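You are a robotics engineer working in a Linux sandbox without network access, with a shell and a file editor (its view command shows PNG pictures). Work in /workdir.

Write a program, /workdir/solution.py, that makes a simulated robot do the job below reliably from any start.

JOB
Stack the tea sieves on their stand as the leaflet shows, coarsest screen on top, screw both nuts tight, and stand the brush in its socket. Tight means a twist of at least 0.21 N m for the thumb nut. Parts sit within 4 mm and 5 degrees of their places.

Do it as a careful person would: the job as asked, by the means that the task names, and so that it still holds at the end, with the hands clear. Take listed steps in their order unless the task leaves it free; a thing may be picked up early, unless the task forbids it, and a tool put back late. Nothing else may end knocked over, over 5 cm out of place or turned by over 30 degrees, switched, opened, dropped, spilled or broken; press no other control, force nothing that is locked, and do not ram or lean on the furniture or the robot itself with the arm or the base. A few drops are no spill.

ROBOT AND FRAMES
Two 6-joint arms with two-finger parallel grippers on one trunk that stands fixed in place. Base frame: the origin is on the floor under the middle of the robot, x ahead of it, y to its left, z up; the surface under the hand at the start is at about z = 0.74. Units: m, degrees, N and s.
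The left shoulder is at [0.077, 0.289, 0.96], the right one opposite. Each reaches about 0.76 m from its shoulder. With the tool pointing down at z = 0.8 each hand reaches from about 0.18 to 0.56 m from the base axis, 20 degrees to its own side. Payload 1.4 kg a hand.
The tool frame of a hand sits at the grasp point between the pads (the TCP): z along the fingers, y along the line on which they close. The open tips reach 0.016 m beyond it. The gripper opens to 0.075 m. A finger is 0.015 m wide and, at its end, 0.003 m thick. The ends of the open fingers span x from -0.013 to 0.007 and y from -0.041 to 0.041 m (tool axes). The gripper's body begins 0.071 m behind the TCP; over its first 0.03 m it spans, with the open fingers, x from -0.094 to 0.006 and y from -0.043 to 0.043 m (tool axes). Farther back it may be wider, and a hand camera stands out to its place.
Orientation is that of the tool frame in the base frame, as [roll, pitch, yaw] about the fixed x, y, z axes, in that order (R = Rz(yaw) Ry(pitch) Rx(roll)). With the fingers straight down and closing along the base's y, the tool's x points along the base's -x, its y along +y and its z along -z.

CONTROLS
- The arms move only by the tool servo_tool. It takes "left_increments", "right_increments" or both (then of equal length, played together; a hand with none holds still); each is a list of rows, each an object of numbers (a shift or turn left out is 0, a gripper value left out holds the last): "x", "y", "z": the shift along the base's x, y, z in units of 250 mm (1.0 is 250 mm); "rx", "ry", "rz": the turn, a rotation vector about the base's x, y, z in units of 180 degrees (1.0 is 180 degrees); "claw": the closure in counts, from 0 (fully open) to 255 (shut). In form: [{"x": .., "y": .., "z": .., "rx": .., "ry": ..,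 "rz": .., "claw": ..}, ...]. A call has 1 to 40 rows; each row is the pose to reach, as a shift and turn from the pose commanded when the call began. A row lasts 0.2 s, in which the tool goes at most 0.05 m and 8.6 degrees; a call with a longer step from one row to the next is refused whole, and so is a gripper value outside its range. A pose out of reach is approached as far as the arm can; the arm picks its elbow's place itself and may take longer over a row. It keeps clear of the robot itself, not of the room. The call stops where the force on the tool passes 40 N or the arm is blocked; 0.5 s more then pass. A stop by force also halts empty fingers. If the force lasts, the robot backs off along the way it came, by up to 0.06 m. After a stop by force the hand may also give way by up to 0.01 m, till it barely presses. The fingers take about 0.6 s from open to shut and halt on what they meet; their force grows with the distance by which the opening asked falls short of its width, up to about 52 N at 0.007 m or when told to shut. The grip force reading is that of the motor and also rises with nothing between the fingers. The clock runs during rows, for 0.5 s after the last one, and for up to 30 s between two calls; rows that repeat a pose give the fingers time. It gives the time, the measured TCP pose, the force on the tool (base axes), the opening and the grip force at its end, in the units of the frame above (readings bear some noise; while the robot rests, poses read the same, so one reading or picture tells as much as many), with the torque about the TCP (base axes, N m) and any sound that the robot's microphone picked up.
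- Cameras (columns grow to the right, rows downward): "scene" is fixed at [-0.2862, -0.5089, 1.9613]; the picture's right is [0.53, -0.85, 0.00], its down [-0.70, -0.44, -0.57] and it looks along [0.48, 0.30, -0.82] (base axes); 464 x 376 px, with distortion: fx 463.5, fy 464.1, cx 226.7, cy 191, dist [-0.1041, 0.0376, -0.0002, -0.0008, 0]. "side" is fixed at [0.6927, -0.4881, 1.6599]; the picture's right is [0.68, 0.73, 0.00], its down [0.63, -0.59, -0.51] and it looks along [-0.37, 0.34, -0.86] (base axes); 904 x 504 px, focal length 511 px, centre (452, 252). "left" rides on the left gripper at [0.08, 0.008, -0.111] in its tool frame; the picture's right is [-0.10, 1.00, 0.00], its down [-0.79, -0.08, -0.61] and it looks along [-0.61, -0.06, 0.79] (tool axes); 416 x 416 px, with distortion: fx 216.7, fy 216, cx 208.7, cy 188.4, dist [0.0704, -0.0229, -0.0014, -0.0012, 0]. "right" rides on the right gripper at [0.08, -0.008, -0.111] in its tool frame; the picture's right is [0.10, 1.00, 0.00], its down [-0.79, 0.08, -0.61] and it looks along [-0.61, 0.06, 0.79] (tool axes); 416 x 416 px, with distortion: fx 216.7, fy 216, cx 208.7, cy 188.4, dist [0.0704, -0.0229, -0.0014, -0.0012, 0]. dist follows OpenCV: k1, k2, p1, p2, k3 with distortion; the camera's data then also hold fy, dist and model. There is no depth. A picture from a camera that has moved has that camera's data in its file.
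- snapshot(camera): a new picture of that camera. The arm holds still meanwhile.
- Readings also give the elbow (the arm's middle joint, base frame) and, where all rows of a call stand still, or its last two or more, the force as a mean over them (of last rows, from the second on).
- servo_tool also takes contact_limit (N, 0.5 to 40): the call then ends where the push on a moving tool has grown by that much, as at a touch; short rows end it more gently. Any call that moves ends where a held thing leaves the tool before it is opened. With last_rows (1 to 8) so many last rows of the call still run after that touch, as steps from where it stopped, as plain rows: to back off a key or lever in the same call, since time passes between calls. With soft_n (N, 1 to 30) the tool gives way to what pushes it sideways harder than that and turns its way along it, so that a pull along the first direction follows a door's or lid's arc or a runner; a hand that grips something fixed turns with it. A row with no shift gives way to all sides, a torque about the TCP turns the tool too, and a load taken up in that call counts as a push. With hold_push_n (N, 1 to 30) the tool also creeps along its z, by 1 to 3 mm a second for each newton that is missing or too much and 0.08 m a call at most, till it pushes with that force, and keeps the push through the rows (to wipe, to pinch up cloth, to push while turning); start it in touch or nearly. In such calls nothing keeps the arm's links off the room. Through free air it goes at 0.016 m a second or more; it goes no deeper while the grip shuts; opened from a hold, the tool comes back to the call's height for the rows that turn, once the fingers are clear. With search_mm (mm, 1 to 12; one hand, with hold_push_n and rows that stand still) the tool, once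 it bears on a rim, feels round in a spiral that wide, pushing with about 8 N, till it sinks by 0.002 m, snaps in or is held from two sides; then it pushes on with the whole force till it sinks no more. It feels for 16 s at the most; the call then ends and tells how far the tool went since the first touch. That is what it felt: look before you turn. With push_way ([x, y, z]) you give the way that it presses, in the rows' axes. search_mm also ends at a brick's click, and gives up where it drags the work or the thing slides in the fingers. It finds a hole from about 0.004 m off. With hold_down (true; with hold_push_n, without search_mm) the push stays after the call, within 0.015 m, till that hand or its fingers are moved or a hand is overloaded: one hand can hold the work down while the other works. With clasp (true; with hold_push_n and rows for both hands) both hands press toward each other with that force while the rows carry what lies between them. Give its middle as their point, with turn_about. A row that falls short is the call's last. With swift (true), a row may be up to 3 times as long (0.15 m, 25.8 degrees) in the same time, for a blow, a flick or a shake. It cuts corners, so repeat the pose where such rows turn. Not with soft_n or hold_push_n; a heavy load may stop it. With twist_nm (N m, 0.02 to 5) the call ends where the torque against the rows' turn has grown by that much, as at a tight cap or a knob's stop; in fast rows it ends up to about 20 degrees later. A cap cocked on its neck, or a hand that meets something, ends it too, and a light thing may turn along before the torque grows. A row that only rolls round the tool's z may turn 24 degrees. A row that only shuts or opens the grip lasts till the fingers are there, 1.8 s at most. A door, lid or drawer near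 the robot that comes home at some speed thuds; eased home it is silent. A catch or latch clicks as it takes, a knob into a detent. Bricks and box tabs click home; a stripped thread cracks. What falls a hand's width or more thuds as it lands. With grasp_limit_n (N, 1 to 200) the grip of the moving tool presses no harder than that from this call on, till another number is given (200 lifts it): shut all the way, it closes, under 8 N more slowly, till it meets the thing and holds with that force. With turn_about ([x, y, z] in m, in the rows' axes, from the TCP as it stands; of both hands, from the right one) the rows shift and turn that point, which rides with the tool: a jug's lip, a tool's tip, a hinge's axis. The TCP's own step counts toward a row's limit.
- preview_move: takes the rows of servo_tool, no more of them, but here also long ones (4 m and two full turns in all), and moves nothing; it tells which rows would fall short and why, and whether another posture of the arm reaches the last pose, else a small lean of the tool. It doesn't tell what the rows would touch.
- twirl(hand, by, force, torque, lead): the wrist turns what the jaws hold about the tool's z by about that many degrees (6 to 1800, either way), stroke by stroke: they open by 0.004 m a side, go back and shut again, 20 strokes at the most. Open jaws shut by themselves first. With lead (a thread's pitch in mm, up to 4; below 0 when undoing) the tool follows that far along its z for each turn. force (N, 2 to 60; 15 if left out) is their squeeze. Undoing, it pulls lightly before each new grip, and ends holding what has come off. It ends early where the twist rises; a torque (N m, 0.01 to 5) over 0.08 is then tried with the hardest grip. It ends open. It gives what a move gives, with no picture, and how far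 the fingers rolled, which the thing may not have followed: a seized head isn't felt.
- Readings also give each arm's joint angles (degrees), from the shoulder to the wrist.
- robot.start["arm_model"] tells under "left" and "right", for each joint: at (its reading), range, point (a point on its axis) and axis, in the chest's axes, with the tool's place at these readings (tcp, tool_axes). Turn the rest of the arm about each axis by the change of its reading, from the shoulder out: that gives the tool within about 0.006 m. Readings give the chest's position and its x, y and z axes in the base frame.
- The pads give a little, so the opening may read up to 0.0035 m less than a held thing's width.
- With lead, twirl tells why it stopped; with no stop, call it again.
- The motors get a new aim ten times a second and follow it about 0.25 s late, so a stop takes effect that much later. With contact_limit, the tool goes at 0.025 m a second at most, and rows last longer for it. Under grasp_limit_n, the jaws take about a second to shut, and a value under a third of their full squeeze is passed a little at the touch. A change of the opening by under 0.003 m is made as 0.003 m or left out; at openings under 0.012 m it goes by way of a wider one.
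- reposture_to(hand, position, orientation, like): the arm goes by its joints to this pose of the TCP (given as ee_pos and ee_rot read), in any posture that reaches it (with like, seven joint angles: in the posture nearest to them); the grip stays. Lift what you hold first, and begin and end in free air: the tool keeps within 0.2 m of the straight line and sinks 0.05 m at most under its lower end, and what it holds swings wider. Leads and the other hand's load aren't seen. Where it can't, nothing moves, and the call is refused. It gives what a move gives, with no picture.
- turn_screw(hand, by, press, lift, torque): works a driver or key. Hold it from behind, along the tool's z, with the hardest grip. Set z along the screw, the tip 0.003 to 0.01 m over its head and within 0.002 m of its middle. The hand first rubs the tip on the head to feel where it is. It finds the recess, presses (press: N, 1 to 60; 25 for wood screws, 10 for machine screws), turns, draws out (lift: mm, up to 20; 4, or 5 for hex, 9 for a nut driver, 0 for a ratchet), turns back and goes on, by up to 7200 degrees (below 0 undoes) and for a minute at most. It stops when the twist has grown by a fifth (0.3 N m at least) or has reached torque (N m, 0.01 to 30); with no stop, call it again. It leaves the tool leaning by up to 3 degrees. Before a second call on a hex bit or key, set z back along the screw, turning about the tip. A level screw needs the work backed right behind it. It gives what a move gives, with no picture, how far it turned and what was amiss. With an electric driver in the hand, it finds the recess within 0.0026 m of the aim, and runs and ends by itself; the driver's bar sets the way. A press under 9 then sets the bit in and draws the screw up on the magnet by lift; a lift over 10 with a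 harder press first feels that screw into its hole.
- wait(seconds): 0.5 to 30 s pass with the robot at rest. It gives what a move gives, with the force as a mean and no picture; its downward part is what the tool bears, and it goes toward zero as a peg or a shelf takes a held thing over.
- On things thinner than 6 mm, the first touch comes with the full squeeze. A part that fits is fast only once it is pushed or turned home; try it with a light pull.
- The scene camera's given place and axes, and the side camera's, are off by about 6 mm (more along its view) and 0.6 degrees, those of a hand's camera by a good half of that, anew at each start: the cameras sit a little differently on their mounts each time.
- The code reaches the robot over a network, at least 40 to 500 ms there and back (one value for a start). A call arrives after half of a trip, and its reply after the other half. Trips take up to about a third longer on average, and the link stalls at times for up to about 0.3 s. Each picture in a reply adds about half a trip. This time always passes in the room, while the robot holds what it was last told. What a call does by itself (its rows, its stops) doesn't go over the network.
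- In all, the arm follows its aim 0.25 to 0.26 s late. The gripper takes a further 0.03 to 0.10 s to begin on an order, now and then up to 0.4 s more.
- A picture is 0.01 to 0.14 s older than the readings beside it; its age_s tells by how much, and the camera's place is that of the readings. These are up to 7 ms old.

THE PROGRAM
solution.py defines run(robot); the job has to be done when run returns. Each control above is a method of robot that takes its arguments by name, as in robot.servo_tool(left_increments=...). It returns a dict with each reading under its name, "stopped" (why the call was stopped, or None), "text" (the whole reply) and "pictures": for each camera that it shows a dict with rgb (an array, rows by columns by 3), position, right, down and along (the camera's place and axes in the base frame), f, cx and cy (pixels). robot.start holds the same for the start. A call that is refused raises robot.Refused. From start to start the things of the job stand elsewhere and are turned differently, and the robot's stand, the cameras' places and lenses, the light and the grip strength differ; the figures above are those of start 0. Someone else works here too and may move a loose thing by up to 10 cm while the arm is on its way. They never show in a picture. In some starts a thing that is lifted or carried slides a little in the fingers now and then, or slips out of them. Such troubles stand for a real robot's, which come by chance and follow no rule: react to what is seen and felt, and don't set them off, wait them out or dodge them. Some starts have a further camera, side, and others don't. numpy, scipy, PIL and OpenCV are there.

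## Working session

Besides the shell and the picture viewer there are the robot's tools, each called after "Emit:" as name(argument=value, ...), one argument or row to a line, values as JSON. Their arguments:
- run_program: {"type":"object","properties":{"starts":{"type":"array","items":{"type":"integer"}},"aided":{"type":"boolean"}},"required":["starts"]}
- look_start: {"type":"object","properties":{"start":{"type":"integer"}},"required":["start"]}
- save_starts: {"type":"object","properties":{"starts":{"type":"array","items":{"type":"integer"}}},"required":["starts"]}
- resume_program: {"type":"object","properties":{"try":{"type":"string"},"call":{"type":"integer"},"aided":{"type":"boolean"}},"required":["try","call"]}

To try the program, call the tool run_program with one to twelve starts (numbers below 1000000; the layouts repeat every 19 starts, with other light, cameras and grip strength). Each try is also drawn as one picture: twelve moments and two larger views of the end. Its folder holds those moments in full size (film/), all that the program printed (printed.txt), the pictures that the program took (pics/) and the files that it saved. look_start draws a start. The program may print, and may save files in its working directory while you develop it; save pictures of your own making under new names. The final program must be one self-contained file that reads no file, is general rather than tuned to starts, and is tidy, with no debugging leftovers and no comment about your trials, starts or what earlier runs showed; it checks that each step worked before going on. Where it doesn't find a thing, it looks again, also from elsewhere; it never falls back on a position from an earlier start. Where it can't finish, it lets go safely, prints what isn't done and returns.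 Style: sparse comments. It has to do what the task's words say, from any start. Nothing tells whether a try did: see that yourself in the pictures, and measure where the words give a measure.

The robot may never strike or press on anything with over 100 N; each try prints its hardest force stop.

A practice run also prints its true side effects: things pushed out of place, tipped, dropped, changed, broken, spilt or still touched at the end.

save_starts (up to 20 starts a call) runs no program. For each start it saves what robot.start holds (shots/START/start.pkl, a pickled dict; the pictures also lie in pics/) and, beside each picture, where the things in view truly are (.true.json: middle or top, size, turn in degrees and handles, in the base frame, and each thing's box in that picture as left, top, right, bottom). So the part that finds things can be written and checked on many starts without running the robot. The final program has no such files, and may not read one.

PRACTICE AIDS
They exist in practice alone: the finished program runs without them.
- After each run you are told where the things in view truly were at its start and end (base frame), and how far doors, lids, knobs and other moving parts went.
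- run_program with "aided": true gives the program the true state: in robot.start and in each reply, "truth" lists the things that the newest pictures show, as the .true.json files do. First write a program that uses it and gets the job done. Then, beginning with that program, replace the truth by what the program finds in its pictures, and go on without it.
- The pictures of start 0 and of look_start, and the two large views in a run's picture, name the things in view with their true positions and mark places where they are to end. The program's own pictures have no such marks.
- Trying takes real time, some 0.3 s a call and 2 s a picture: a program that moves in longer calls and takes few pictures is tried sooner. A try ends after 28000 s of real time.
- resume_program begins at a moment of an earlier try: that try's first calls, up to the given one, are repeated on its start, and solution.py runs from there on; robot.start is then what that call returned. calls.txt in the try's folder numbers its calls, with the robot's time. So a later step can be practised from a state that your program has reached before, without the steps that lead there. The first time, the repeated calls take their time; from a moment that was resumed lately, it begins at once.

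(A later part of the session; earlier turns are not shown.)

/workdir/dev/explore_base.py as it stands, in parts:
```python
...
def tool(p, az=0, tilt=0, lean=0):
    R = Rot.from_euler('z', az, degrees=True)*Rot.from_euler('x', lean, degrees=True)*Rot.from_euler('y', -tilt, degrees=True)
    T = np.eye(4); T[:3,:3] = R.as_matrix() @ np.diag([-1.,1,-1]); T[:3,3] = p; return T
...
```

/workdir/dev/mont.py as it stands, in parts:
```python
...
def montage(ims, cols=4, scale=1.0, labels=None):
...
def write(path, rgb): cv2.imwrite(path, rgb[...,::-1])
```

View /workdir/tmp/a.png

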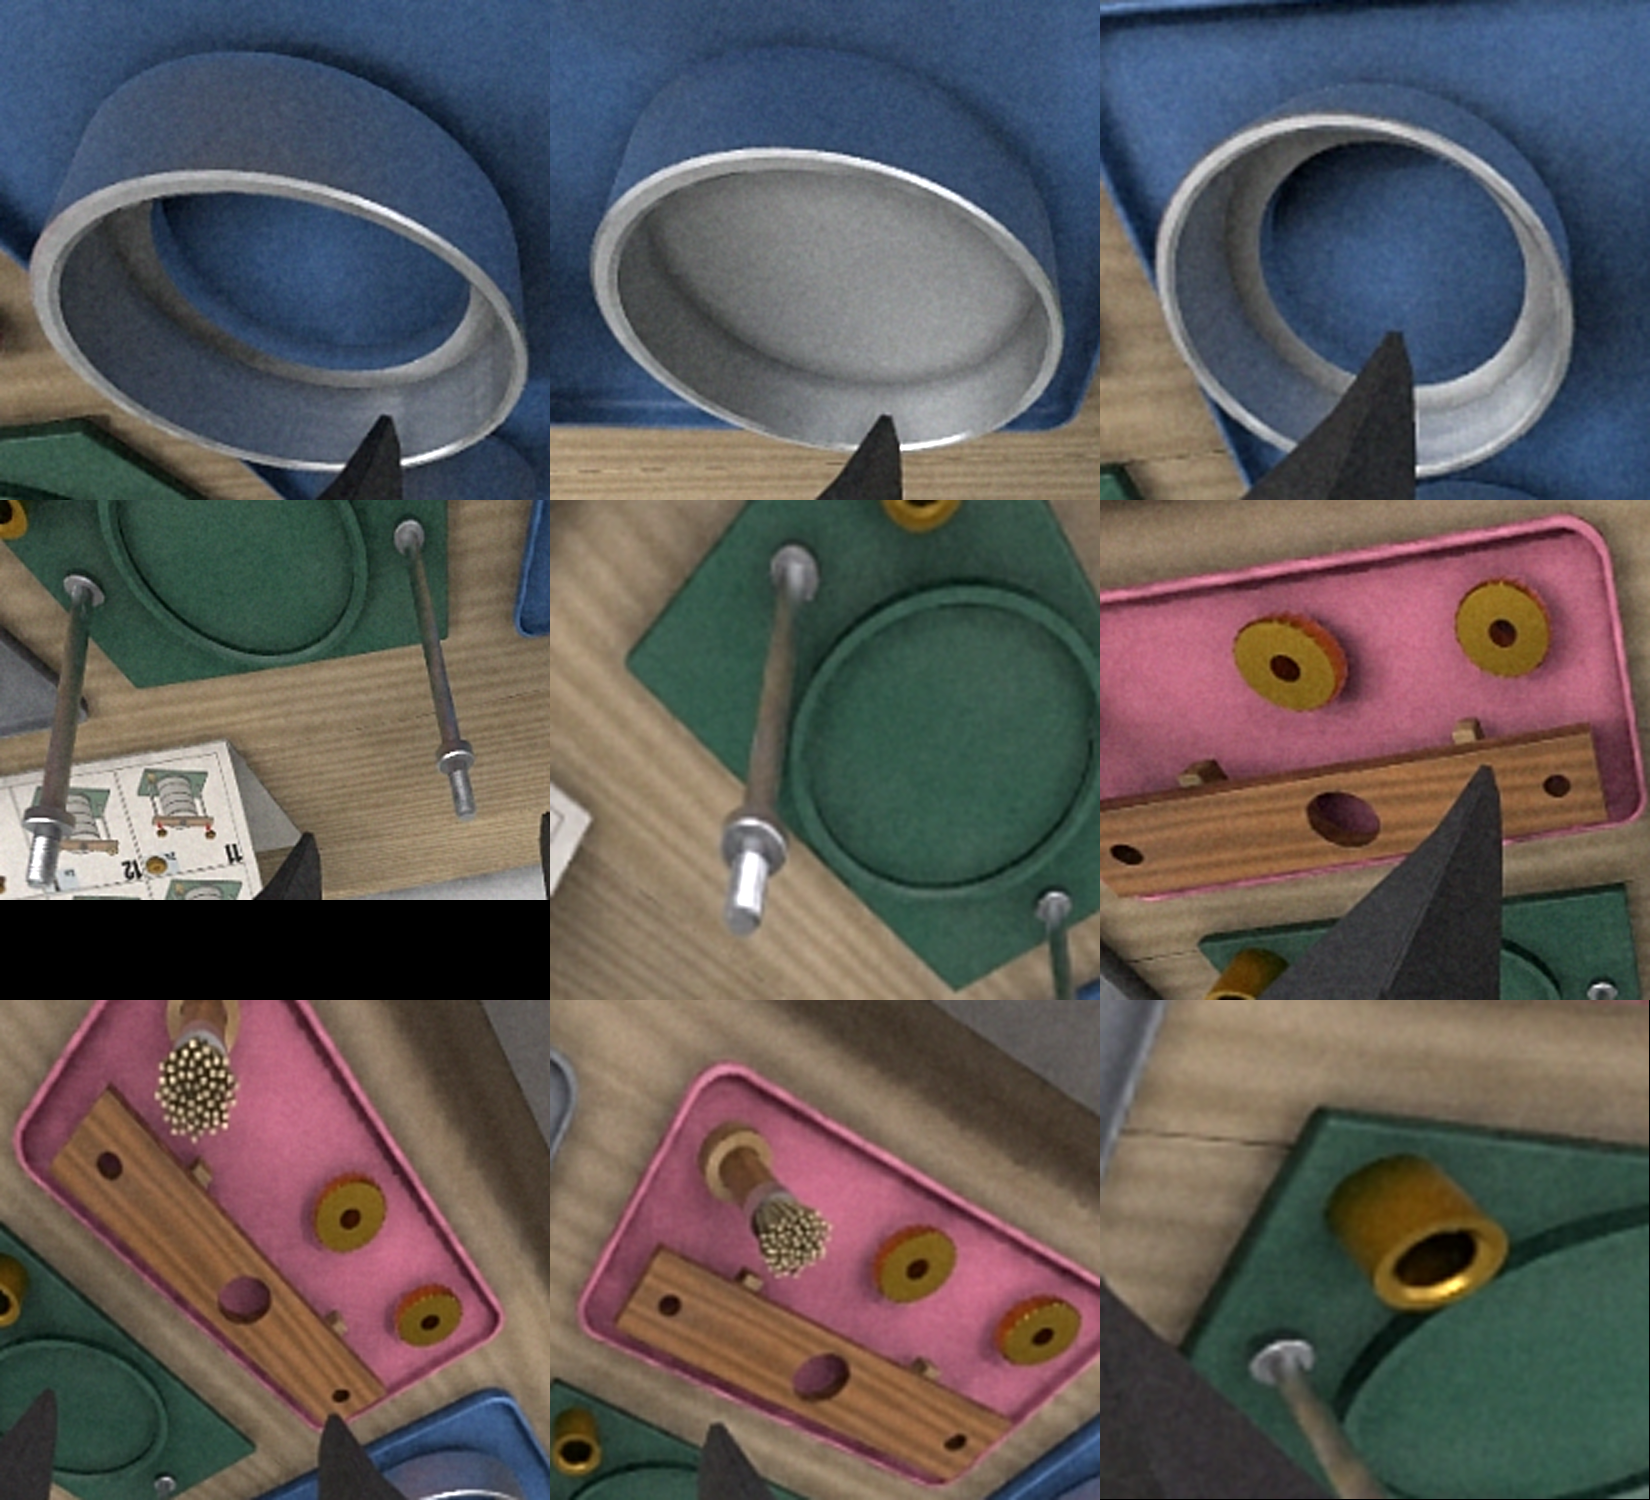

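```bash
cd /workdir; cat > dev/vis0.py <<'EOF'
import numpy as np, cv2, pickle
from scipy.spatial.transform import Rotation as Rot
def rigid(p=(0,0,0), R=None):
    T=np.eye(4); T[:3,3]=p
    if R is not None: T[:3,:3]=R
    return T
def rz(d): return Rot.from_euler('z',d,degrees=True).as_matrix()
def inv(T): return rigid(-T[:3,:3].T@T[:3,3], T[:3,:3].T)
def ap(T,P): return P@T[:3,:3].T+T[:3,3]
def expm(x): return rigid(x[:3], Rot.from_rotvec(x[3:]).as_matrix())
def pose_of(r, h): return rigid(r[h+'_ee_pos'], Rot.from_euler('xyz', r[h+'_ee_rot'], degrees=True).as_matrix())
class View:
    def __init__(s,pic):
        s.rgb=pic['rgb']; s.f=np.array([pic['f'],pic.get('fy',pic['f'])]); s.c=np.array([pic['cx'],pic['cy']]); s.k=np.array(pic.get('dist',np.zeros(5)),float)
        R=np.stack([pic['right'],pic['down'],pic['along']],1); U,_,V=np.linalg.svd(R); s.T=rigid(pic['position'],U@V); s.T0=s.T.copy()
        s.lab=cv2.GaussianBlur(cv2.cvtColor(s.rgb.astype(np.float32)/255,cv2.COLOR_RGB2Lab),(0,0),0.6)
        s.mask=np.ones(s.rgb.shape[:2],np.uint8)
    def pix(s,C):
        z=np.maximum(C[...,2],1e-3); x=np.clip(C[...,0]/z,-1.6,1.6); y=np.clip(C[...,1]/z,-1.6,1.6); r=x*x+y*y; k=s.k; g=1+r*(k[0]+r*k[1])
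        return np.stack([x*g+2*k[2]*x*y+k[3]*(r+2*x*x), y*g+k[2]*(r+2*y*y)+2*k[3]*x*y],-1)*s.f+s.c
    def proj(s,P): return s.pix(ap(inv(s.T),P))
    def ray(s,uv):
        K=np.array([[s.f[0],0,s.c[0]],[0,s.f[1],s.c[1]],[0,0,1]])
        n=cv2.undistortPointsIter(np.asarray(uv,float).reshape(-1,1,2),K,s.k,None,None,(3,30,1e-9))[:,0]
        return np.c_[n,np.ones(len(n))]
    def free(s,uv):
        h,w=s.mask.shape; i=np.round(uv).astype(int); ok=(i[:,0]>2)&(i[:,0]<w-3)&(i[:,1]>2)&(i[:,1]<h-3)
        return ok&(s.mask[np.clip(i[:,1],0,h-1),np.clip(i[:,0],0,w-1)]>0)
L=(1,0,0); DK=(-1,0,0)
# features: (name, kind, params, colour of the inside against the outside)
def rect(n,a,b,z,col,m=0.0,cx=0,cy=0): 
    return [(n,'line',((cx+a,cy-b+m,z),(cx+a,cy+b-m,z),(1,0,0)),col),(n,'line',((cx-a,cy-b+m,z),(cx-a,cy+b-m,z),(-1,0,0)),col),
            (n+"'",'line',((cx-a+m,cy+b,z),(cx+a-m,cy+b,z),(0,1,0)),col),(n+"'",'line',((cx-a+m,cy-b,z),(cx+a-m,cy-b,z),(0,-1,0)),col)]
def samples(feats, eye, dens):
    out=[]
    for j,(n,kind,a,col,*o) in enumerate(feats):
        if kind=='circle':
            cx,cy,z,r=a; m=max(10,int(2*np.pi*r*dens)); t=np.arange(m)*2*np.pi/m; O=np.c_[np.cos(t),np.sin(t),0*t]; P=O*r+(cx,cy,z); D=np.c_[-O[:,1],O[:,0],0*t]
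        elif kind=='line':
            p,q,u=map(np.array,a); m=max(3,int(np.linalg.norm(q-p)*dens)); t=(np.arange(m)+.5)/m; P=p+t[:,None]*(q-p); D=np.tile((q-p)/np.linalg.norm(q-p),(m,1)); O=np.tile(u*1.,(m,1))
        else:
            cx,cy,r,z0,z1=a; d=eye[:2]-(cx,cy); dn=np.linalg.norm(d)
            if dn<r*1.3: continue
            m=max(2,int((z1-z0)*dens*dn/np.hypot(dn,eye[2]-z0))); b=np.arctan2(d[1],d[0])+np.repeat([1,-1],m)*np.arccos(r/dn); O=np.c_[np.cos(b),np.sin(b),0*b]
            P=O*r+(cx,cy,0); P[:,2]=np.tile(z0+(np.arange(m)+.5)/m*(z1-z0),2); D=np.tile([0,0,1.],(2*m,1))
        k=np.ones(len(P),bool)
        if o: 
            face=np.einsum('ij,ij->i',O,eye-P)/np.linalg.norm(eye-P,axis=1); k=face>0.05 if o[0]=='near' else face<-0.05
        C=np.tile(np.array(col if col is not None else (0,0,0),float),(len(P),1))
        out.append((P[k],D[k],O[k],C[k],np.full(k.sum(),j)))
    return [np.concatenate(x) for x in zip(*out)]
def hidden(solids, eye, P, pad=0.0):
    d=eye-P; n=np.linalg.norm(d,axis=1); d=d/n[:,None]; d=np.where(abs(d)<1e-9,1e-9,d); hit=np.zeros(len(P),bool)
    for s in solids:
        if s[0]=='box':
            lo=(np.array(s[1])-pad-P)/d; hi=(np.array(s[2])+pad-P)/d
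            a=np.maximum(np.minimum(lo,hi).max(1),0.003); b=np.minimum(np.maximum(lo,hi).min(1),n); hit|=b>a
        else:
            _,cx,cy,ri,ro,z0,z1=s
            t0=(z0-pad-P[:,2])/d[:,2]; t1=(z1+pad-P[:,2])/d[:,2]; a=np.maximum(np.minimum(t0,t1),0.003); b=np.minimum(np.maximum(t0,t1),n)
            q=P[:,:2]-(cx,cy); e=d[:,:2]; rad=lambda t: np.linalg.norm(q+e*t[:,None],axis=1)
            tm=np.clip(-(q*e).sum(1)/(e*e).sum(1),a,b)
            hit|=(b>a)&(rad(tm)<ro+pad)&(np.maximum(rad(a),rad(b))>ri-pad)
    return hit
def normals(v,P,D,O):
    uv=v.proj(P); t=v.proj(P+D*1e-4)-uv; t/=np.linalg.norm(t,axis=1)[:,None]+1e-12; n=np.c_[t[:,1],-t[:,0]]
    n*=np.where(((v.proj(P+O*1e-4)-uv)*n).sum(1)<0,-1,1)[:,None]
    return uv,n
def seek(v,uv,n,C,R):
    s=np.arange(-R-1,R+1.01,0.5); t=np.c_[-n[:,1],n[:,0]]; prof=0
    for o in (-1.2,0,1.2):
        q=(uv[:,None]+n[:,None]*s[:,None]+t[:,None]*o).astype(np.float32)
        prof=prof+cv2.remap(v.lab,q[...,0],q[...,1],cv2.INTER_LINEAR,borderMode=cv2.BORDER_REPLICATE)/3
    g=prof[:,:-2]-prof[:,2:]; s=s[1:-1]
    sc=np.where(C.any(1)[:,None],np.einsum('ijk,ik->ij',g,C/(np.linalg.norm(C,axis=1)[:,None]+1e-9)),np.linalg.norm(g,axis=2))
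    pk=(sc[:,1:-1]>=sc[:,:-2])&(sc[:,1:-1]>=sc[:,2:]); w=np.where(pk,sc[:,1:-1],0)*np.exp(-0.5*(s[1:-1]/(0.7*R))**2)
    j=w.argmax(1)+1; i=np.arange(len(j)); a,b,c=sc[i,j-1],sc[i,j],sc[i,j+1]
    return s[j]+0.25*(a-c)/np.minimum(a-2*b+c,-1e-6), np.where(w.max(1)>0,b,0)
EOF
cat > dev/ba0.py <<'EOF'
import sys; sys.path.insert(0,'dev')
from vis0 import *; from mont import *
G=(0,-1,-.5)
def ci(n,z,r,col,cx=0,cy=0,*o): return (n,'circle',(cx,cy,z,r),col,*o)
def si(n,r,z0,z1,col,cx=0,cy=0): return (n,'side',(cx,cy,r,z0,z1),col)
def tube(ri,ro,z0,z1,cx=0,cy=0): return ('tube',cx,cy,ri,ro,z0,z1)
def screen(col):
    return ([ci('out',.004,.0455,col,0,0,'far'),ci('outlow',.0,.0455,col,0,0,'near'),ci('in',.004,.038,tuple(-np.array(col)),0,0,'near'),si('knob',.0065,.006,.023,col),ci('ktop',.024,.0065,col,0,0,'far')],[tube(0,.006,0,.0235)])
SH={
'sieve stand':([(*f,'far') for f in rect('plate',.1,.065,.008,G,.003)]+[(*f,'near') for f in rect('foot',.1,.065,.0,G,.003)]+
   [f for k,x in (('+',.08),('-',-.08)) for f in (si('post'+k,.004,.02,.14,None,x),si('stud'+k,.004,.152,.168,None,x),ci('flange'+k,.010,.008,(1,1,0),x),ci('collar'+k,.148,.0075,None,x),ci('tip'+k,.169,.0035,None,x,0,'far'))]+
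   [si('sock',.012,.01,.03,(0,1,1),.078,-.046),ci('socktop',.032,.012,(.5,1,1),.078,-.046,'far'),ci('sockin',.032,.008,DK,.078,-.046),ci('seat',.012,.0525,DK,0,0,'far')],
   [tube(0,.0037,0,.169,.08),tube(0,.0037,0,.169,-.08),tube(0,.007,.144,.1475,.08),tube(0,.007,.144,.1475,-.08),tube(.0085,.0115,0,.0315,.078,-.046)]),
'sieve ring':([ci('out',.0415,.051,L),ci('in',.0415,.0475,DK),ci('ledge',.012,.038,(-1,0,-1))],[tube(.048,.0505,.008,.041)]),
'catch pan':([ci('out',.0295,.051,L),ci('in',.0295,.0475,DK)],[tube(.048,.0505,0,.029)]),
'fine screen':screen((0,.4,-1)),'medium screen':screen((.3,0,1)),'coarse screen':screen((0,1,.6)),
'sieve lid':([ci('out',.011,.051,None),si('knob',.007,.014,.033,DK),ci('ktop',.034,.007,DK,0,0,'far'),ci('kfoot',.012,.007,DK,0,0,'near')],[tube(0,.0065,.01,.0335),tube(0,.05,0,.010)]),
'clamp bar':([(*f,'far') for f in rect('top',.096,.019,.010,(0,-.5,1),.002)]+[ci('h+',.01,.005,DK,.08),ci('h-',.01,.005,DK,-.08),ci('mid',.01,.012,(-1,0,-1))],[('box',(-.095,-.018,0),(.095,.018,.0095))]),
'thumb nut':([ci('out',.016,.0145,(.3,-1,1)),ci('hole',.016,.004,DK)],[tube(0,.014,0,.0155)]),
'screen brush':([si('handle',.006,.025,.06,None)],[tube(0,.0055,0,.07),tube(0,.01,.07,.1)]),
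'clamp tray':([(*f,'far') for f in rect('rim',.1125,.0575,.013,(0,1,-.7),.015)],[]),
'ring tray':([(*f,'far') for f in rect('rim',.1375,.1375,.013,(0,0,-1),.015)],[]),
'screen tray':([(*f,'far') for f in rect('rim',.1325,.1325,.013,(0,0,-1),.015)],[]),
}
def grip_mask(v,h):
    m=np.array([[0,300],[45,265],[150,158],[166,162],[168,262],[262,262],[262,152],[282,150],[416,275],[416,416],[0,416]] if h=='left' else [[0,290],[25,262],[143,150],[160,152],[150,255],[252,262],[255,162],[270,160],[365,262],[416,300],[416,416],[0,416]])
    cv2.fillPoly(v.mask,[m.astype(np.int32)],0)
def gather(v,objs,dens=None):
    out=[]
    for k,(name,T) in enumerate(objs):
        eye=ap(inv(T),v.T[:3,3]); P,D,O,C,J=samples(SH[name][0],eye,55/np.linalg.norm(eye))
        W=ap(T,P); ok=v.free(v.proj(W))&(ap(inv(v.T),W)[:,2]>0.03)
        for k2,(n2,T2) in enumerate(objs):
            if ok.any(): ok&=~hidden(SH[n2][1],ap(inv(T2),v.T[:3,3]),ap(inv(T2),W),0 if k2==k else 0.002)
        out.append((W[ok],D[ok]@T[:3,:3].T,O[ok]@T[:3,:3].T,C[ok],J[ok],np.full(ok.sum(),k)))
    return [np.concatenate(x) for x in zip(*out)]
def jac(v,W,n):
    uv=v.proj(W); return np.stack([((v.proj(W+e*1e-5)-uv)*n).sum(1)/1e-5 for e in np.eye(3)],1)
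def coarse(v,objs):
    W,D,O,C,J,K=gather(v,objs); uv,n=normals(v,W,D,O); k=C.any(1); uv,n,C=uv[k],n[k],C[k]/np.linalg.norm(C[k],axis=1)[:,None]
    lab=cv2.GaussianBlur(v.lab,(0,0),2.0); gx=cv2.Sobel(lab,-1,1,0)/8; gy=cv2.Sobel(lab,-1,0,1)/8; best=(-1e9,)
    Cc=ap(inv(v.T),W[k])
    for a in np.arange(-8,8.1,1.):
      for b in np.arange(-8,8.1,1.):
        for c in np.arange(-6,6.1,2.):
            R=Rot.from_rotvec([a,b,c],degrees=True).as_matrix(); i=np.clip(np.round(v.pix(Cc@R)).astype(int),0,415)
            s=np.clip(-((gx[i[:,1],i[:,0]]*n[:,:1]+gy[i[:,1],i[:,0]]*n[:,1:])*C).sum(1),-2,2).sum()
            if s>best[0]: best=(s,R)
    v.T=v.T@rigid(R=best[1])
def refine(v,objs,Rs=(8,6,4,3,2,2)):
    for R in Rs:
        W,D,O,C,J,K=gather(v,objs); uv,n=normals(v,W,D,O); d,s=seek(v,uv,n,C,R); g=jac(v,W,n); c=v.T[:3,3]
        A=-np.c_[g,np.cross(W-c,g)]; w0=np.clip(s/4,0,1)**2; x=np.zeros(6)
        for it in range(6):
            w=w0/(1+((d-A@x)/(R*0.25))**2); x=np.linalg.solve((A.T*w)@A+np.diag([1e4]*3+[100]*3),(A.T*w)@d)
        v.T=rigid(c+x[:3],Rot.from_rotvec(x[3:]).as_matrix()@v.T[:3,:3])
def draw(v,objs,s=2):
    im=cv2.resize(v.rgb,None,fx=s,fy=s,interpolation=cv2.INTER_CUBIC); W=gather(v,objs)[0]
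    for p in v.proj(W): cv2.circle(im,tuple(np.round(((p+.5)*s-.5)*8).astype(int)),6,(0,255,255),-1,cv2.LINE_AA,3)
    return im[:280*s]
def load(run):
    Lg=pickle.load(open(f'runs/{run}/log.pkl','rb')); objs=[]
    for t in Lg[0][2]['truth']:
        if t['name'] in SH: objs.append((t['name'],rigid([*t['centre'][:2],t['foot_top_z'][0]],rz(t['yaw']))))
    vs=[]
    for i,e in enumerate(Lg):
        if 'left_ee_pos' in e[2]: last=e[2]
        if e[0]=='snapshot' and e[1]['camera'] in ('left','right'):
            h=e[1]['camera']
            if last[h+'_grip_width']<0.07: continue
            v=View(e[2]['pictures'][h]); v.h=h; v.i=i; v.q=np.array(last[h+'_joint angles']); v.tool=pose_of(last,h); v.F=last[h+'_ft_force']; grip_mask(v,h); vs.append(v)
    return Lg,objs,vs
if __name__=='__main__':
    Lg,objs,vs=load(sys.argv[1])
    for v in vs:
        coarse(v,objs); refine(v,objs)
        E=v.T@inv(v.T0); Tt=E@v.tool
        print(v.i,v.h,v.q,'dTCP',np.round((Tt[:3,3]-v.tool[:3,3])*1e3,1),'rot',np.round(Rot.from_matrix(E[:3,:3]).as_rotvec(degrees=True),2),'tool',np.round(Rot.from_matrix((inv(v.tool)@Tt)[:3,:3]).as_rotvec(degrees=True),2))
    pickle.dump((objs,vs),open(f'tmp/ba_{sys.argv[1]}.pkl','wb'))
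    write('tmp/a.png',montage([draw(v,objs) for v in vs if v.i in (4,8,12,20,42,54)],2))
EOF
python3 dev/ba0.py 002_start1
```

```text
2 right [ 10.    4.2   0.  100.4  75.7  90.2  10.2] dTCP [-3.8  4.2  5.1] rot [-0.69 -0.79  0.03] tool [ 0.69 -0.79 -0.03]
4 left [21.  32.1  0.  59.5 83.9 90.2 21.2] dTCP [ 4.4  2.9 -4.3] rot [ 4.22  3.28 -3.01] tool [-4.    3.35  3.23]
6 left [18.7 12.1  0.  96.8 50.7 89.7 -1. ] dTCP [ 0.6  1.8 -8.5] rot [ 4.77  3.46 -2.55] tool [-2.22  4.87  3.56]
8 left [ 28.6   7.7   0.  107.9  32.3 105.8  24.1] dTCP [-3.8  7.4 -5.5] rot [ 5.06  2.92 -2.97] tool [-2.41  2.95  5.33]
10 left [ 19.8  15.9   0.   86.5  70.6  81.9 -49.5] dTCP [ 0.1  1.1 -4.4] rot [ 4.12  2.94 -3.13] tool [1.89 4.88 2.83]
12 left [ 23.6  12.6   0.  108.   59.2  90.1  23.5] dTCP [ 4.9  5.7 -3. ] rot [ 4.11  3.48 -3.26] tool [-4.1   3.49  3.28]
14 left [ 22.9  12.8   0.  127.1  38.9  90.   23. ] dTCP [ 4.7  5.8 -2.4] rot [ 4.17  3.51 -3.4 ] tool [-4.11  3.53  3.46]
16 left [-10.6  15.7   0.  103.7  59.8  90.2 -10.5] dTCP [ 3.5 -7.7 -0.1] rot [ 1.37  4.82 -3.42] tool [-1.33  4.79  3.47]
18 left [-11.5  17.5   0.  120.9  40.5  90.3 -11.5] dTCP [ 2.2 -7.8 -0.2] rot [ 1.13  5.14 -3.38] tool [-1.08  5.11  3.44]
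20 left [-14.7   1.5   0.  147.3   1.8  82.7 -12.7] dTCP [  2.3  -9.  -10.5] rot [ 2.01  4.92 -1.99] tool [-0.74  4.92  2.73]
22 left [-21.6  29.2   0.  101.4  29.   85.6 -11.3] dTCP [  2.1 -13.2  -6.6] rot [ 0.63  4.77 -2.66] tool [-0.37  4.61  2.98]
24 left [-25.5  32.1   0.  107.   10.7  82.3 -13.2] dTCP [  3.3 -14.4 -10. ] rot [ 0.76  5.32 -1.58] tool [-0.63  5.1   2.23]
26 left [-20.3  18.1   0.   89.7  72.2  89.5 -19.8] dTCP [  3.5 -10.1  -0.3] rot [ 0.25  4.95 -3.12] tool [-0.3   4.97  3.08]
36 left [-20.3  18.1   0.   89.6  72.3  89.5 -20.3] dTCP [  3.4 -10.1  -0.2] rot [ 0.3   4.87 -3.19] tool [-0.29  4.9   3.15]
38 right [14.9 33.4  0.  74.8 71.7 90.2 14.9] dTCP [-2.9  2.4  4.5] rot [-0.63 -1.04 -0.15] tool [ 0.63 -1.04  0.15]
40 right [25.9 35.4  0.  97.3 47.  90.1 25.9] dTCP [-2.7  2.1  3.7] rot [-0.48 -0.78 -0.08] tool [ 0.48 -0.78  0.08]
42 right [22.1 37.5  0.  95.  22.6 91.2  2.1] dTCP [-6.5  2.4  4.5] rot [-0.63 -0.74 -0.24] tool [ 0.87 -0.48 -0.13]
44 right [  7.2  32.7   0.  104.2  18.6  92.6   6.3] dTCP [-6.1  1.3  4.7] rot [-0.09 -0.84  0.03] tool [ 0.08 -0.84 -0.07]
46 right [  5.3  28.9   0.  109.   41.8  90.4   5.3] dTCP [-2.8  2.3  4.1] rot [-0.49 -0.95  0.22] tool [ 0.49 -0.95 -0.22]
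48 right [  7.4   6.1   0.  150.3 -11.1  94.1   6.2] dTCP [-6.3  0.7  4.1] rot [-0.16 -0.65 -0.3 ] tool [ 0.31 -0.65  0.15]
50 right [43.3 25.3  0.  84.6 69.9 90.5 23.2] dTCP [-2.9  2.6  3. ] rot [-0.08 -1.06 -0.06] tool [ 0.44 -0.97  0.06]
52 right [54.7 35.5  0.  74.8 60.  92.3 15. ] dTCP [-4.8  1.4  1.4] rot [-0.11 -0.65  0.04] tool [ 0.48 -0.43 -0.13]
54 right [40.9 42.8  0.  49.9 67.1 90.4  1.1] dTCP [-6.9  0.6  2.9] rot [-0.35 -0.79 -0.32] tool [ 0.84 -0.38  0.04]
66 right [40.9 42.9  0.  50.2 67.  90.6  0.7] dTCP [-6.8  0.2  3. ] rot [-0.2  -0.72 -0.27] tool [ 0.67 -0.42  0.05]
```

View /workdir/tmp/a.png

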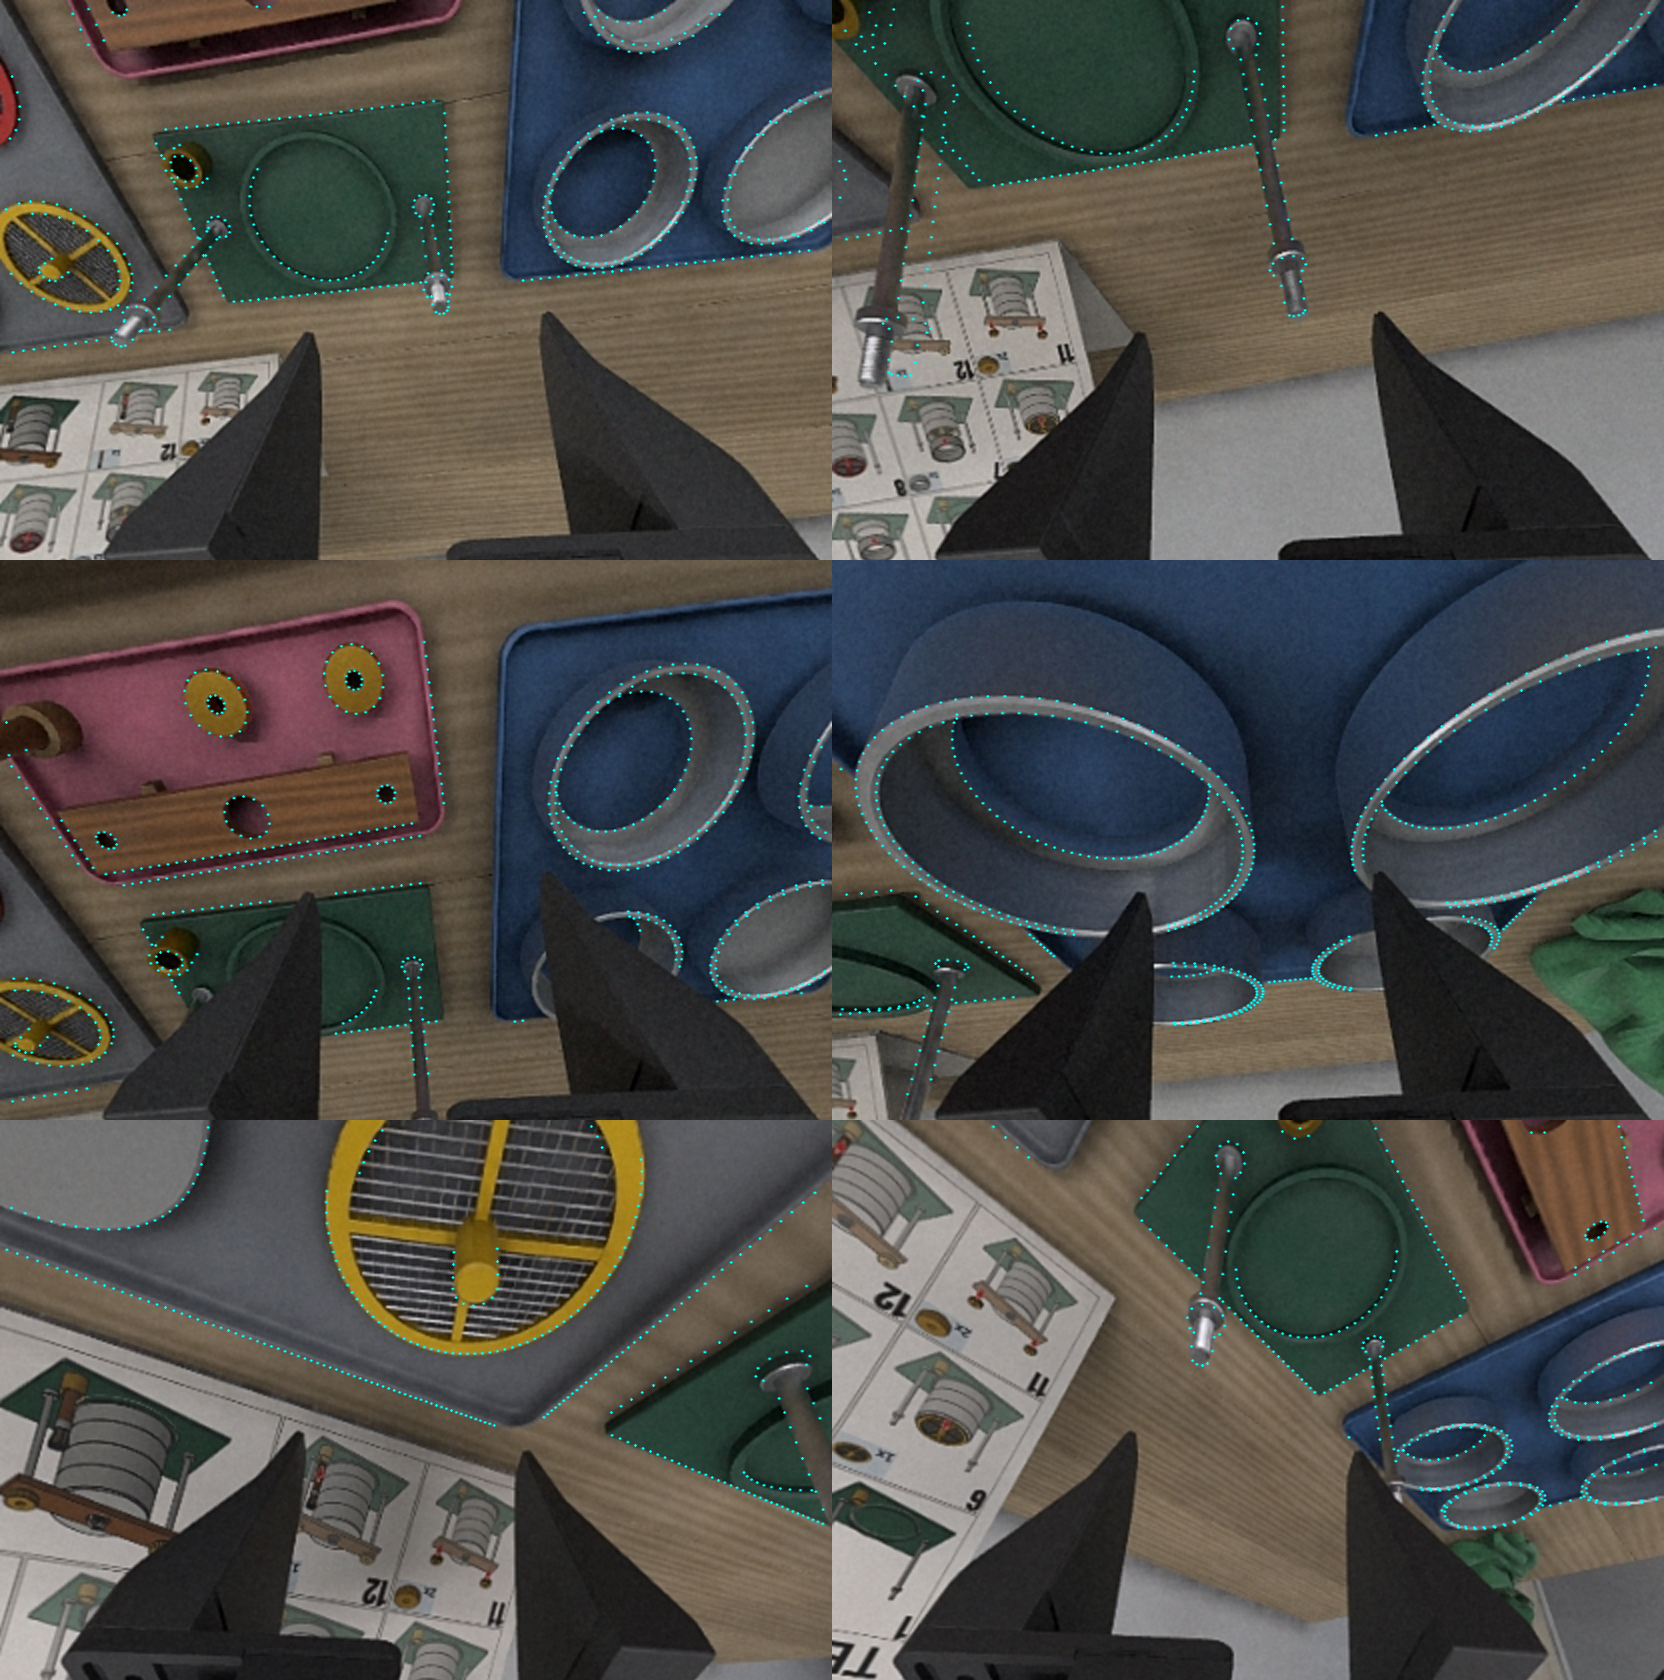

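```bash
cd /workdir; cat > dev/ba1.py <<'EOF'
import sys; sys.path.insert(0,'dev')
from ba0 import *
def bundle(objs,vs,iters=(4,3,2,2,1.5,1.5),show=True):
    keys={}; 
    def key(k): return keys.setdefault(k,len(keys))
    val={}
    for R in iters:
        rows=[]
        for vi,v in enumerate(vs):
            W,D,O,C,J,K=gather(v,objs)
            dirs=[]
            for i in range(len(W)):
                name,T=objs[K[i]]; f=SH[name][0][J[i]]; dd=[((name,f[0],'r'),O[i])]
                if f[1]!='side': dd.append(((name,f[0],'z'),T[:3,2]))
                if f[1]!='line' and (f[2][0] or f[2][1]):
                    g=f[0][-1] if f[0][-1] in '+-' else 'sock'
                    dd+=[((name,g,'x'),T[:3,0]),((name,g,'y'),T[:3,1])]
                dirs.append(dd); W[i]+=sum(val.get(k,0)*u for k,u in dd)
            uv,n=normals(v,W,D,O); d,s=seek(v,uv,n,C,R); g=jac(v,W,n); c=v.T[:3,3]
            for i in range(len(W)):
                if s[i]<1.5: continue
                r={key(('cam',vi,j)):a for j,a in enumerate(-np.r_[g[i],np.cross(W[i]-c,g[i])])}
                T=objs[K[i]][1]
                for j,a in enumerate([g[i,0],g[i,1],np.cross(W[i]-T[:3,3],g[i])[2]]): r[key(('obj',K[i],j))]=a
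                for k,u in dirs[i]: r[key(k)]=g[i]@u
                rows.append((r,d[i],min(s[i]/5,1)**2,(objs[K[i]][0],SH[objs[K[i]][0]][0][J[i]][0]),s[i]))
        A=np.zeros((len(rows),len(keys)))
        for i,r in enumerate(rows): A[i,list(r[0])]=list(r[0].values())
        d=np.array([r[1] for r in rows]); w0=np.array([r[2] for r in rows])/0.5**2
        pr=np.array([1e2 if k[0]=='cam' else (1/.0004**2 if k[2]<2 else 1/.006**2) if k[0]=='obj' else 1/.002**2 for k in keys])
        x0=np.array([0 if k[0]=='cam' else val.get(k,0) for k in keys]); x=np.zeros(len(keys))
        for it in range(5):
            w=w0/(1+((d-A@x)/(R*0.25))**2); H=(A.T*w)@A+np.diag(pr); x=np.linalg.solve(H,(A.T*w)@d-pr*x0)
        for k,i in keys.items():
            if k[0]!='cam': val[k]=val.get(k,0)+x[i]
        for vi,v in enumerate(vs):
            y=np.array([x[keys[('cam',vi,j)]] for j in range(6)]); v.T=rigid(v.T[:3,3]+y[:3],Rot.from_rotvec(y[3:]).as_matrix()@v.T[:3,:3])
        for k,(n,T) in enumerate(objs):
            if ('obj',k,0) in keys:
                y=[x[keys[('obj',k,j)]] for j in range(3)]; objs[k]=(n,rigid(T[:3,3]+(y[0],y[1],0),rz(np.degrees(y[2]))@T[:3,:3]))
        print('R',R,'median res',np.median(abs(d-A@x)))
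    sd=np.sqrt(np.diag(np.linalg.inv(H))); res=d-A@x
    if show:
      for name in SH:
        out=[]
        for fn in dict.fromkeys([f[0] for f in SH[name][0]]+['+','-','sock']):
            ks=[k for k in keys if k[:2]==(name,fn)]
            if ks:
                m=[i for i,r in enumerate(rows) if r[3]==(name,fn)]
                out.append(fn+' '+' '.join(f'{k[2]}{val[k]*1e3:+.1f}' for k in ks)+(f' (n{len(m)} e{np.median(abs(res[m])):.2f} s{np.median([rows[i][4] for i in m]):.0f})' if m else ''))
        print(name,':','; '.join(out))
class Arm:
    def __init__(s,m,chest):
        k=[0,1,3,4,5,6]; s.q0=np.array(m['at'])[k]; s.p=np.array(m['point'])[k]+chest; s.a=np.array(m['axis'])[k]; s.a/=np.linalg.norm(s.a,axis=1)[:,None]
        U,_,V=np.linalg.svd(np.array(m['tool_axes']).T); s.T0=rigid(np.array(m['tcp'])+chest,U@V)
    def fk(s,q):
        T=np.eye(4)
        for p,a,d in zip(s.p,s.a,np.radians(q-s.q0)):
            R=Rot.from_rotvec(a*d).as_matrix(); T=T@rigid(p-R@p,R)
        return T@s.T0
def logm(T): return np.r_[T[:3,3]*1e3,Rot.from_matrix(T[:3,:3]).as_rotvec(degrees=True)]
if __name__=='__main__':
    objs,vs=pickle.load(open(f'tmp/ba_{sys.argv[1]}.pkl','rb'))
    v6=[v for v in vs if v.i==6][0]; v8=[v for v in vs if v.i==8][0]
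    E=v6.T@inv(v6.T0); v8.T=rigid(v8.tool[:3,3]+(0.001,.003,-.01))@rigid(R=E[:3,:3])@rigid(-v8.tool[:3,3])@v8.T0; refine(v8,objs,(12,10,8,6,4,3))
    bundle(objs,vs)
    pickle.dump((objs,vs),open(f'tmp/bb_{sys.argv[1]}.pkl','wb'))
    Lg=pickle.load(open(f'runs/{sys.argv[1]}/log.pkl','rb')); st=Lg[0][2]
    from scipy.optimize import least_squares
    for h in ('left','right'):
        arm=Arm(st['arm_model'][h],np.array(st['chest position'])); V=[v for v in vs if v.h==h]
        print(h,'fk vs reading',np.round(np.abs([logm(inv(v.tool)@arm.fk(v.q[[0,1,3,4,5,6]])) for v in V]).max(0),2))
        print('cam in tool',np.round(np.mean([logm(inv(v.tool)@v.T0) for v in V],0),2),np.round(np.std([logm(inv(v.tool)@v.T0) for v in V],0),2))
        def res(x):
            r=[]
            for v in V:
                q=v.q[[0,1,3,4,5,6]]; T=expm(np.r_[x[12:15]/1e3,np.radians(x[15:18])])@arm.fk(q+x[:6])@inv(arm.fk(q))@v.T0@expm(np.r_[x[6:9]/1e3,np.radians(x[9:12])])
                r.append(logm(inv(T)@v.T)/[1,1,1,.2,.2,.2])
            return np.r_[np.ravel(r),x[:6]/5,x[6:9]/4,x[9:12]/.4,x[12:15]/5,x[15:18]/1]
        o=least_squares(res,np.zeros(18)); print(np.round(o.x,2)); print(np.round(o.fun[:-18].reshape(-1,6)*[1,1,1,.2,.2,.2],1))
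EOF
python3 dev/ba1.py 002_start1
```

```text
R 4 median res 0.1604983600243054
R 3 median res 0.1468712145376308
R 2 median res 0.14062763486148216
R 2 median res 0.13957048694963756
R 1.5 median res 0.13614822793516976
R 1.5 median res 0.13672816152225847
sieve stand : plate r-0.0 z+0.1 (n146 e0.10 s4); plate' r-0.4 z+0.7 (n362 e0.10 s5); foot r-0.7 z+2.8 (n181 e0.24 s3); foot' r-0.5 z+3.8 (n262 e0.16 s4); post+ r-0.2 (n208 e0.22 s5); stud+ r-0.4 (n31 e0.28 s7); flange+ r-0.6 z+4.6 (n99 e0.15 s8); collar+ r-0.8 z-2.0 (n72 e0.29 s7); tip+ r-0.7 z+0.3 (n34 e0.12 s5); post- r-0.2 (n216 e0.20 s5); stud- r-0.3 (n17 e0.23 s8); flange- r-0.7 z+4.3 (n109 e0.16 s8); collar- r+0.1 z-3.3 (n51 e0.18 s8); tip- r-0.4 z+0.3 (n18 e0.10 s5); sock r-0.6 x-0.1 y-0.8 (n37 e0.15 s6); socktop r-0.0 z+1.3 (n60 e0.14 s9); sockin r-0.6 z+0.0 (n97 e0.12 s12); seat r-0.1 z+1.5 (n289 e0.08 s7); + x+0.0 y+0.2; - x-0.0 y+0.2
sieve ring : out r-0.1 z-1.1 (n1226 e0.20 s13); in r-0.5 z-1.4 (n1105 e0.25 s10); ledge r-0.2 z-1.5 (n703 e0.09 s10)
catch pan : out r+0.0 z-0.9 (n434 e0.12 s14); in r-0.3 z-1.6 (n399 e0.21 s8)
fine screen : out r-0.1 z+0.4 (n188 e0.08 s12); outlow r-0.2 z+2.6 (n42 e0.07 s11); in r+0.7 z+0.7 (n43 e0.18 s12); knob r-0.1 (n18 e0.08 s8); ktop r-0.1 z-0.9 (n18 e0.24 s12)
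medium screen : out r-0.1 z+0.3 (n264 e0.07 s18); outlow r+0.1 z+3.9 (n194 e0.15 s16); in r+0.7 z+0.7 (n169 e0.13 s18); knob r-0.1 (n40 e0.24 s10); ktop r-0.2 z-1.2 (n46 e0.16 s14)
coarse screen : out r-0.2 z+0.5 (n162 e0.05 s15); outlow r-0.6 z+1.2 (n79 e0.18 s13); in r+0.6 z+0.8 (n61 e0.11 s14); knob r-0.5 (n15 e0.18 s11); ktop r-0.2 z-0.8 (n16 e0.21 s14)
sieve lid : out r-0.0 z-0.7 (n416 e0.16 s10); knob r+0.8 (n40 e0.07 s14); ktop r+0.5 z-2.0 (n40 e0.19 s13); kfoot r+0.8 z-0.5 (n40 e0.13 s16)
clamp bar : top r+0.5 z-1.6 (n26 e0.11 s5); top' r+0.2 z-1.2 (n218 e0.15 s6); h+ r-0.3 z-0.4 (n54 e0.09 s12); h- r-0.4 z-0.5 (n97 e0.10 s14); mid r+0.3 z-0.7 (n81 e0.12 s9); + x-0.1 y-0.1; - x-0.1 y-0.2
thumb nut : out r-0.3 z-0.7 (n171 e0.12 s10); hole r+0.0 z-0.1 (n100 e0.11 s12)
screen brush : handle r+0.8 (n10 e0.08 s8)
clamp tray : rim r-0.0 z-0.5 (n72 e0.09 s6); rim' r+0.4 z-1.2 (n234 e0.10 s6)
ring tray : rim r+0.4 z-1.5 (n346 e0.09 s8); rim' r+0.3 z-1.5 (n328 e0.10 s9)
screen tray : rim r+0.2 z-1.4 (n379 e0.12 s4); rim' r+0.2 z-1.6 (n399 e0.12 s4)
left fk vs reading [0.41 0.53 0.22 0.07 0.11 0.1 ]
cam in tool [  80.74    8.86 -110.66  -28.54  -31.46   91.72] [0.2  0.31 0.15 0.08 0.05 0.03]
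[-2.61  0.36  0.49  4.4   1.83 -2.7  -2.94  2.38  3.05  0.05  0.1   0.2
 15.64  0.05 -7.22  0.09 -0.79 -3.11]
[[ 0.1 -0.6  0.9 -0.3  0.1 -0.1]
 [-0.8 -0.3 -0.4  0.3  0.   0.1]
 [ 0.7 -0.5 -0.3  0.4 -0.   0.1]
 [ 0.   0.4 -0.4  0.2  0.   0.1]
 [ 0.5  0.2  0.4 -0.1  0.  -0.1]
 [ 0.1  0.7 -0.1 -0.  -0.1  0. ]
 [-0.1  0.3 -0.2 -0.4  0.1  0.1]
 [-0.2  0.7  0.  -0.  -0.   0. ]
 [-0.4 -0.1  0.9  0.1  0.   0.1]
 [-0.9  0.1 -0.2 -0.  -0.3 -0. ]
 [-1.6  0.4 -0.   0.3  0.  -0. ]
 [ 1.3 -0.5  0.  -0.3  0.  -0.2]
 [ 1.1 -0.8 -0.3 -0.3  0.1 -0.1]]
right fk vs reading [0.57 0.58 0.49 0.08 0.09 0.1 ]
cam in tool [  79.16   -8.5  -110.67  -30.62  -27.77   81.01] [0.3  0.37 0.24 0.05 0.05 0.05]
[-0.25  0.54 -0.08 -0.4   0.64  0.19  2.13  2.18 -3.17 -0.04  0.27  0.15
  2.14 -1.43 -1.14 -0.05 -0.52  0.37]
[[ 1.1 -0.5 -0.6 -0.2  0.  -0.1]
 [-0.  -0.2 -0.1 -0.3 -0.2  0.1]
 [-0.5  0.6  0.1  0.1  0.   0.1]
 [ 0.6 -0.2 -0.1  0.   0.1  0. ]
 [-0.4  0.2 -0.3  0.3  0.   0.1]
 [ 0.6  0.4  0.3 -0.1  0.1 -0.2]
 [-0.5  0.6 -0.2  0.3 -0.1  0.3]
 [-1.   0.7  0.5 -0.2  0.1  0.1]
 [-0.2 -0.2  0.2  0.1  0.  -0.1]
 [ 0.2 -0.7  0.2  0.  -0.1 -0.1]
 [ 0.2 -0.6 -0.1 -0.1 -0.  -0.1]]
```

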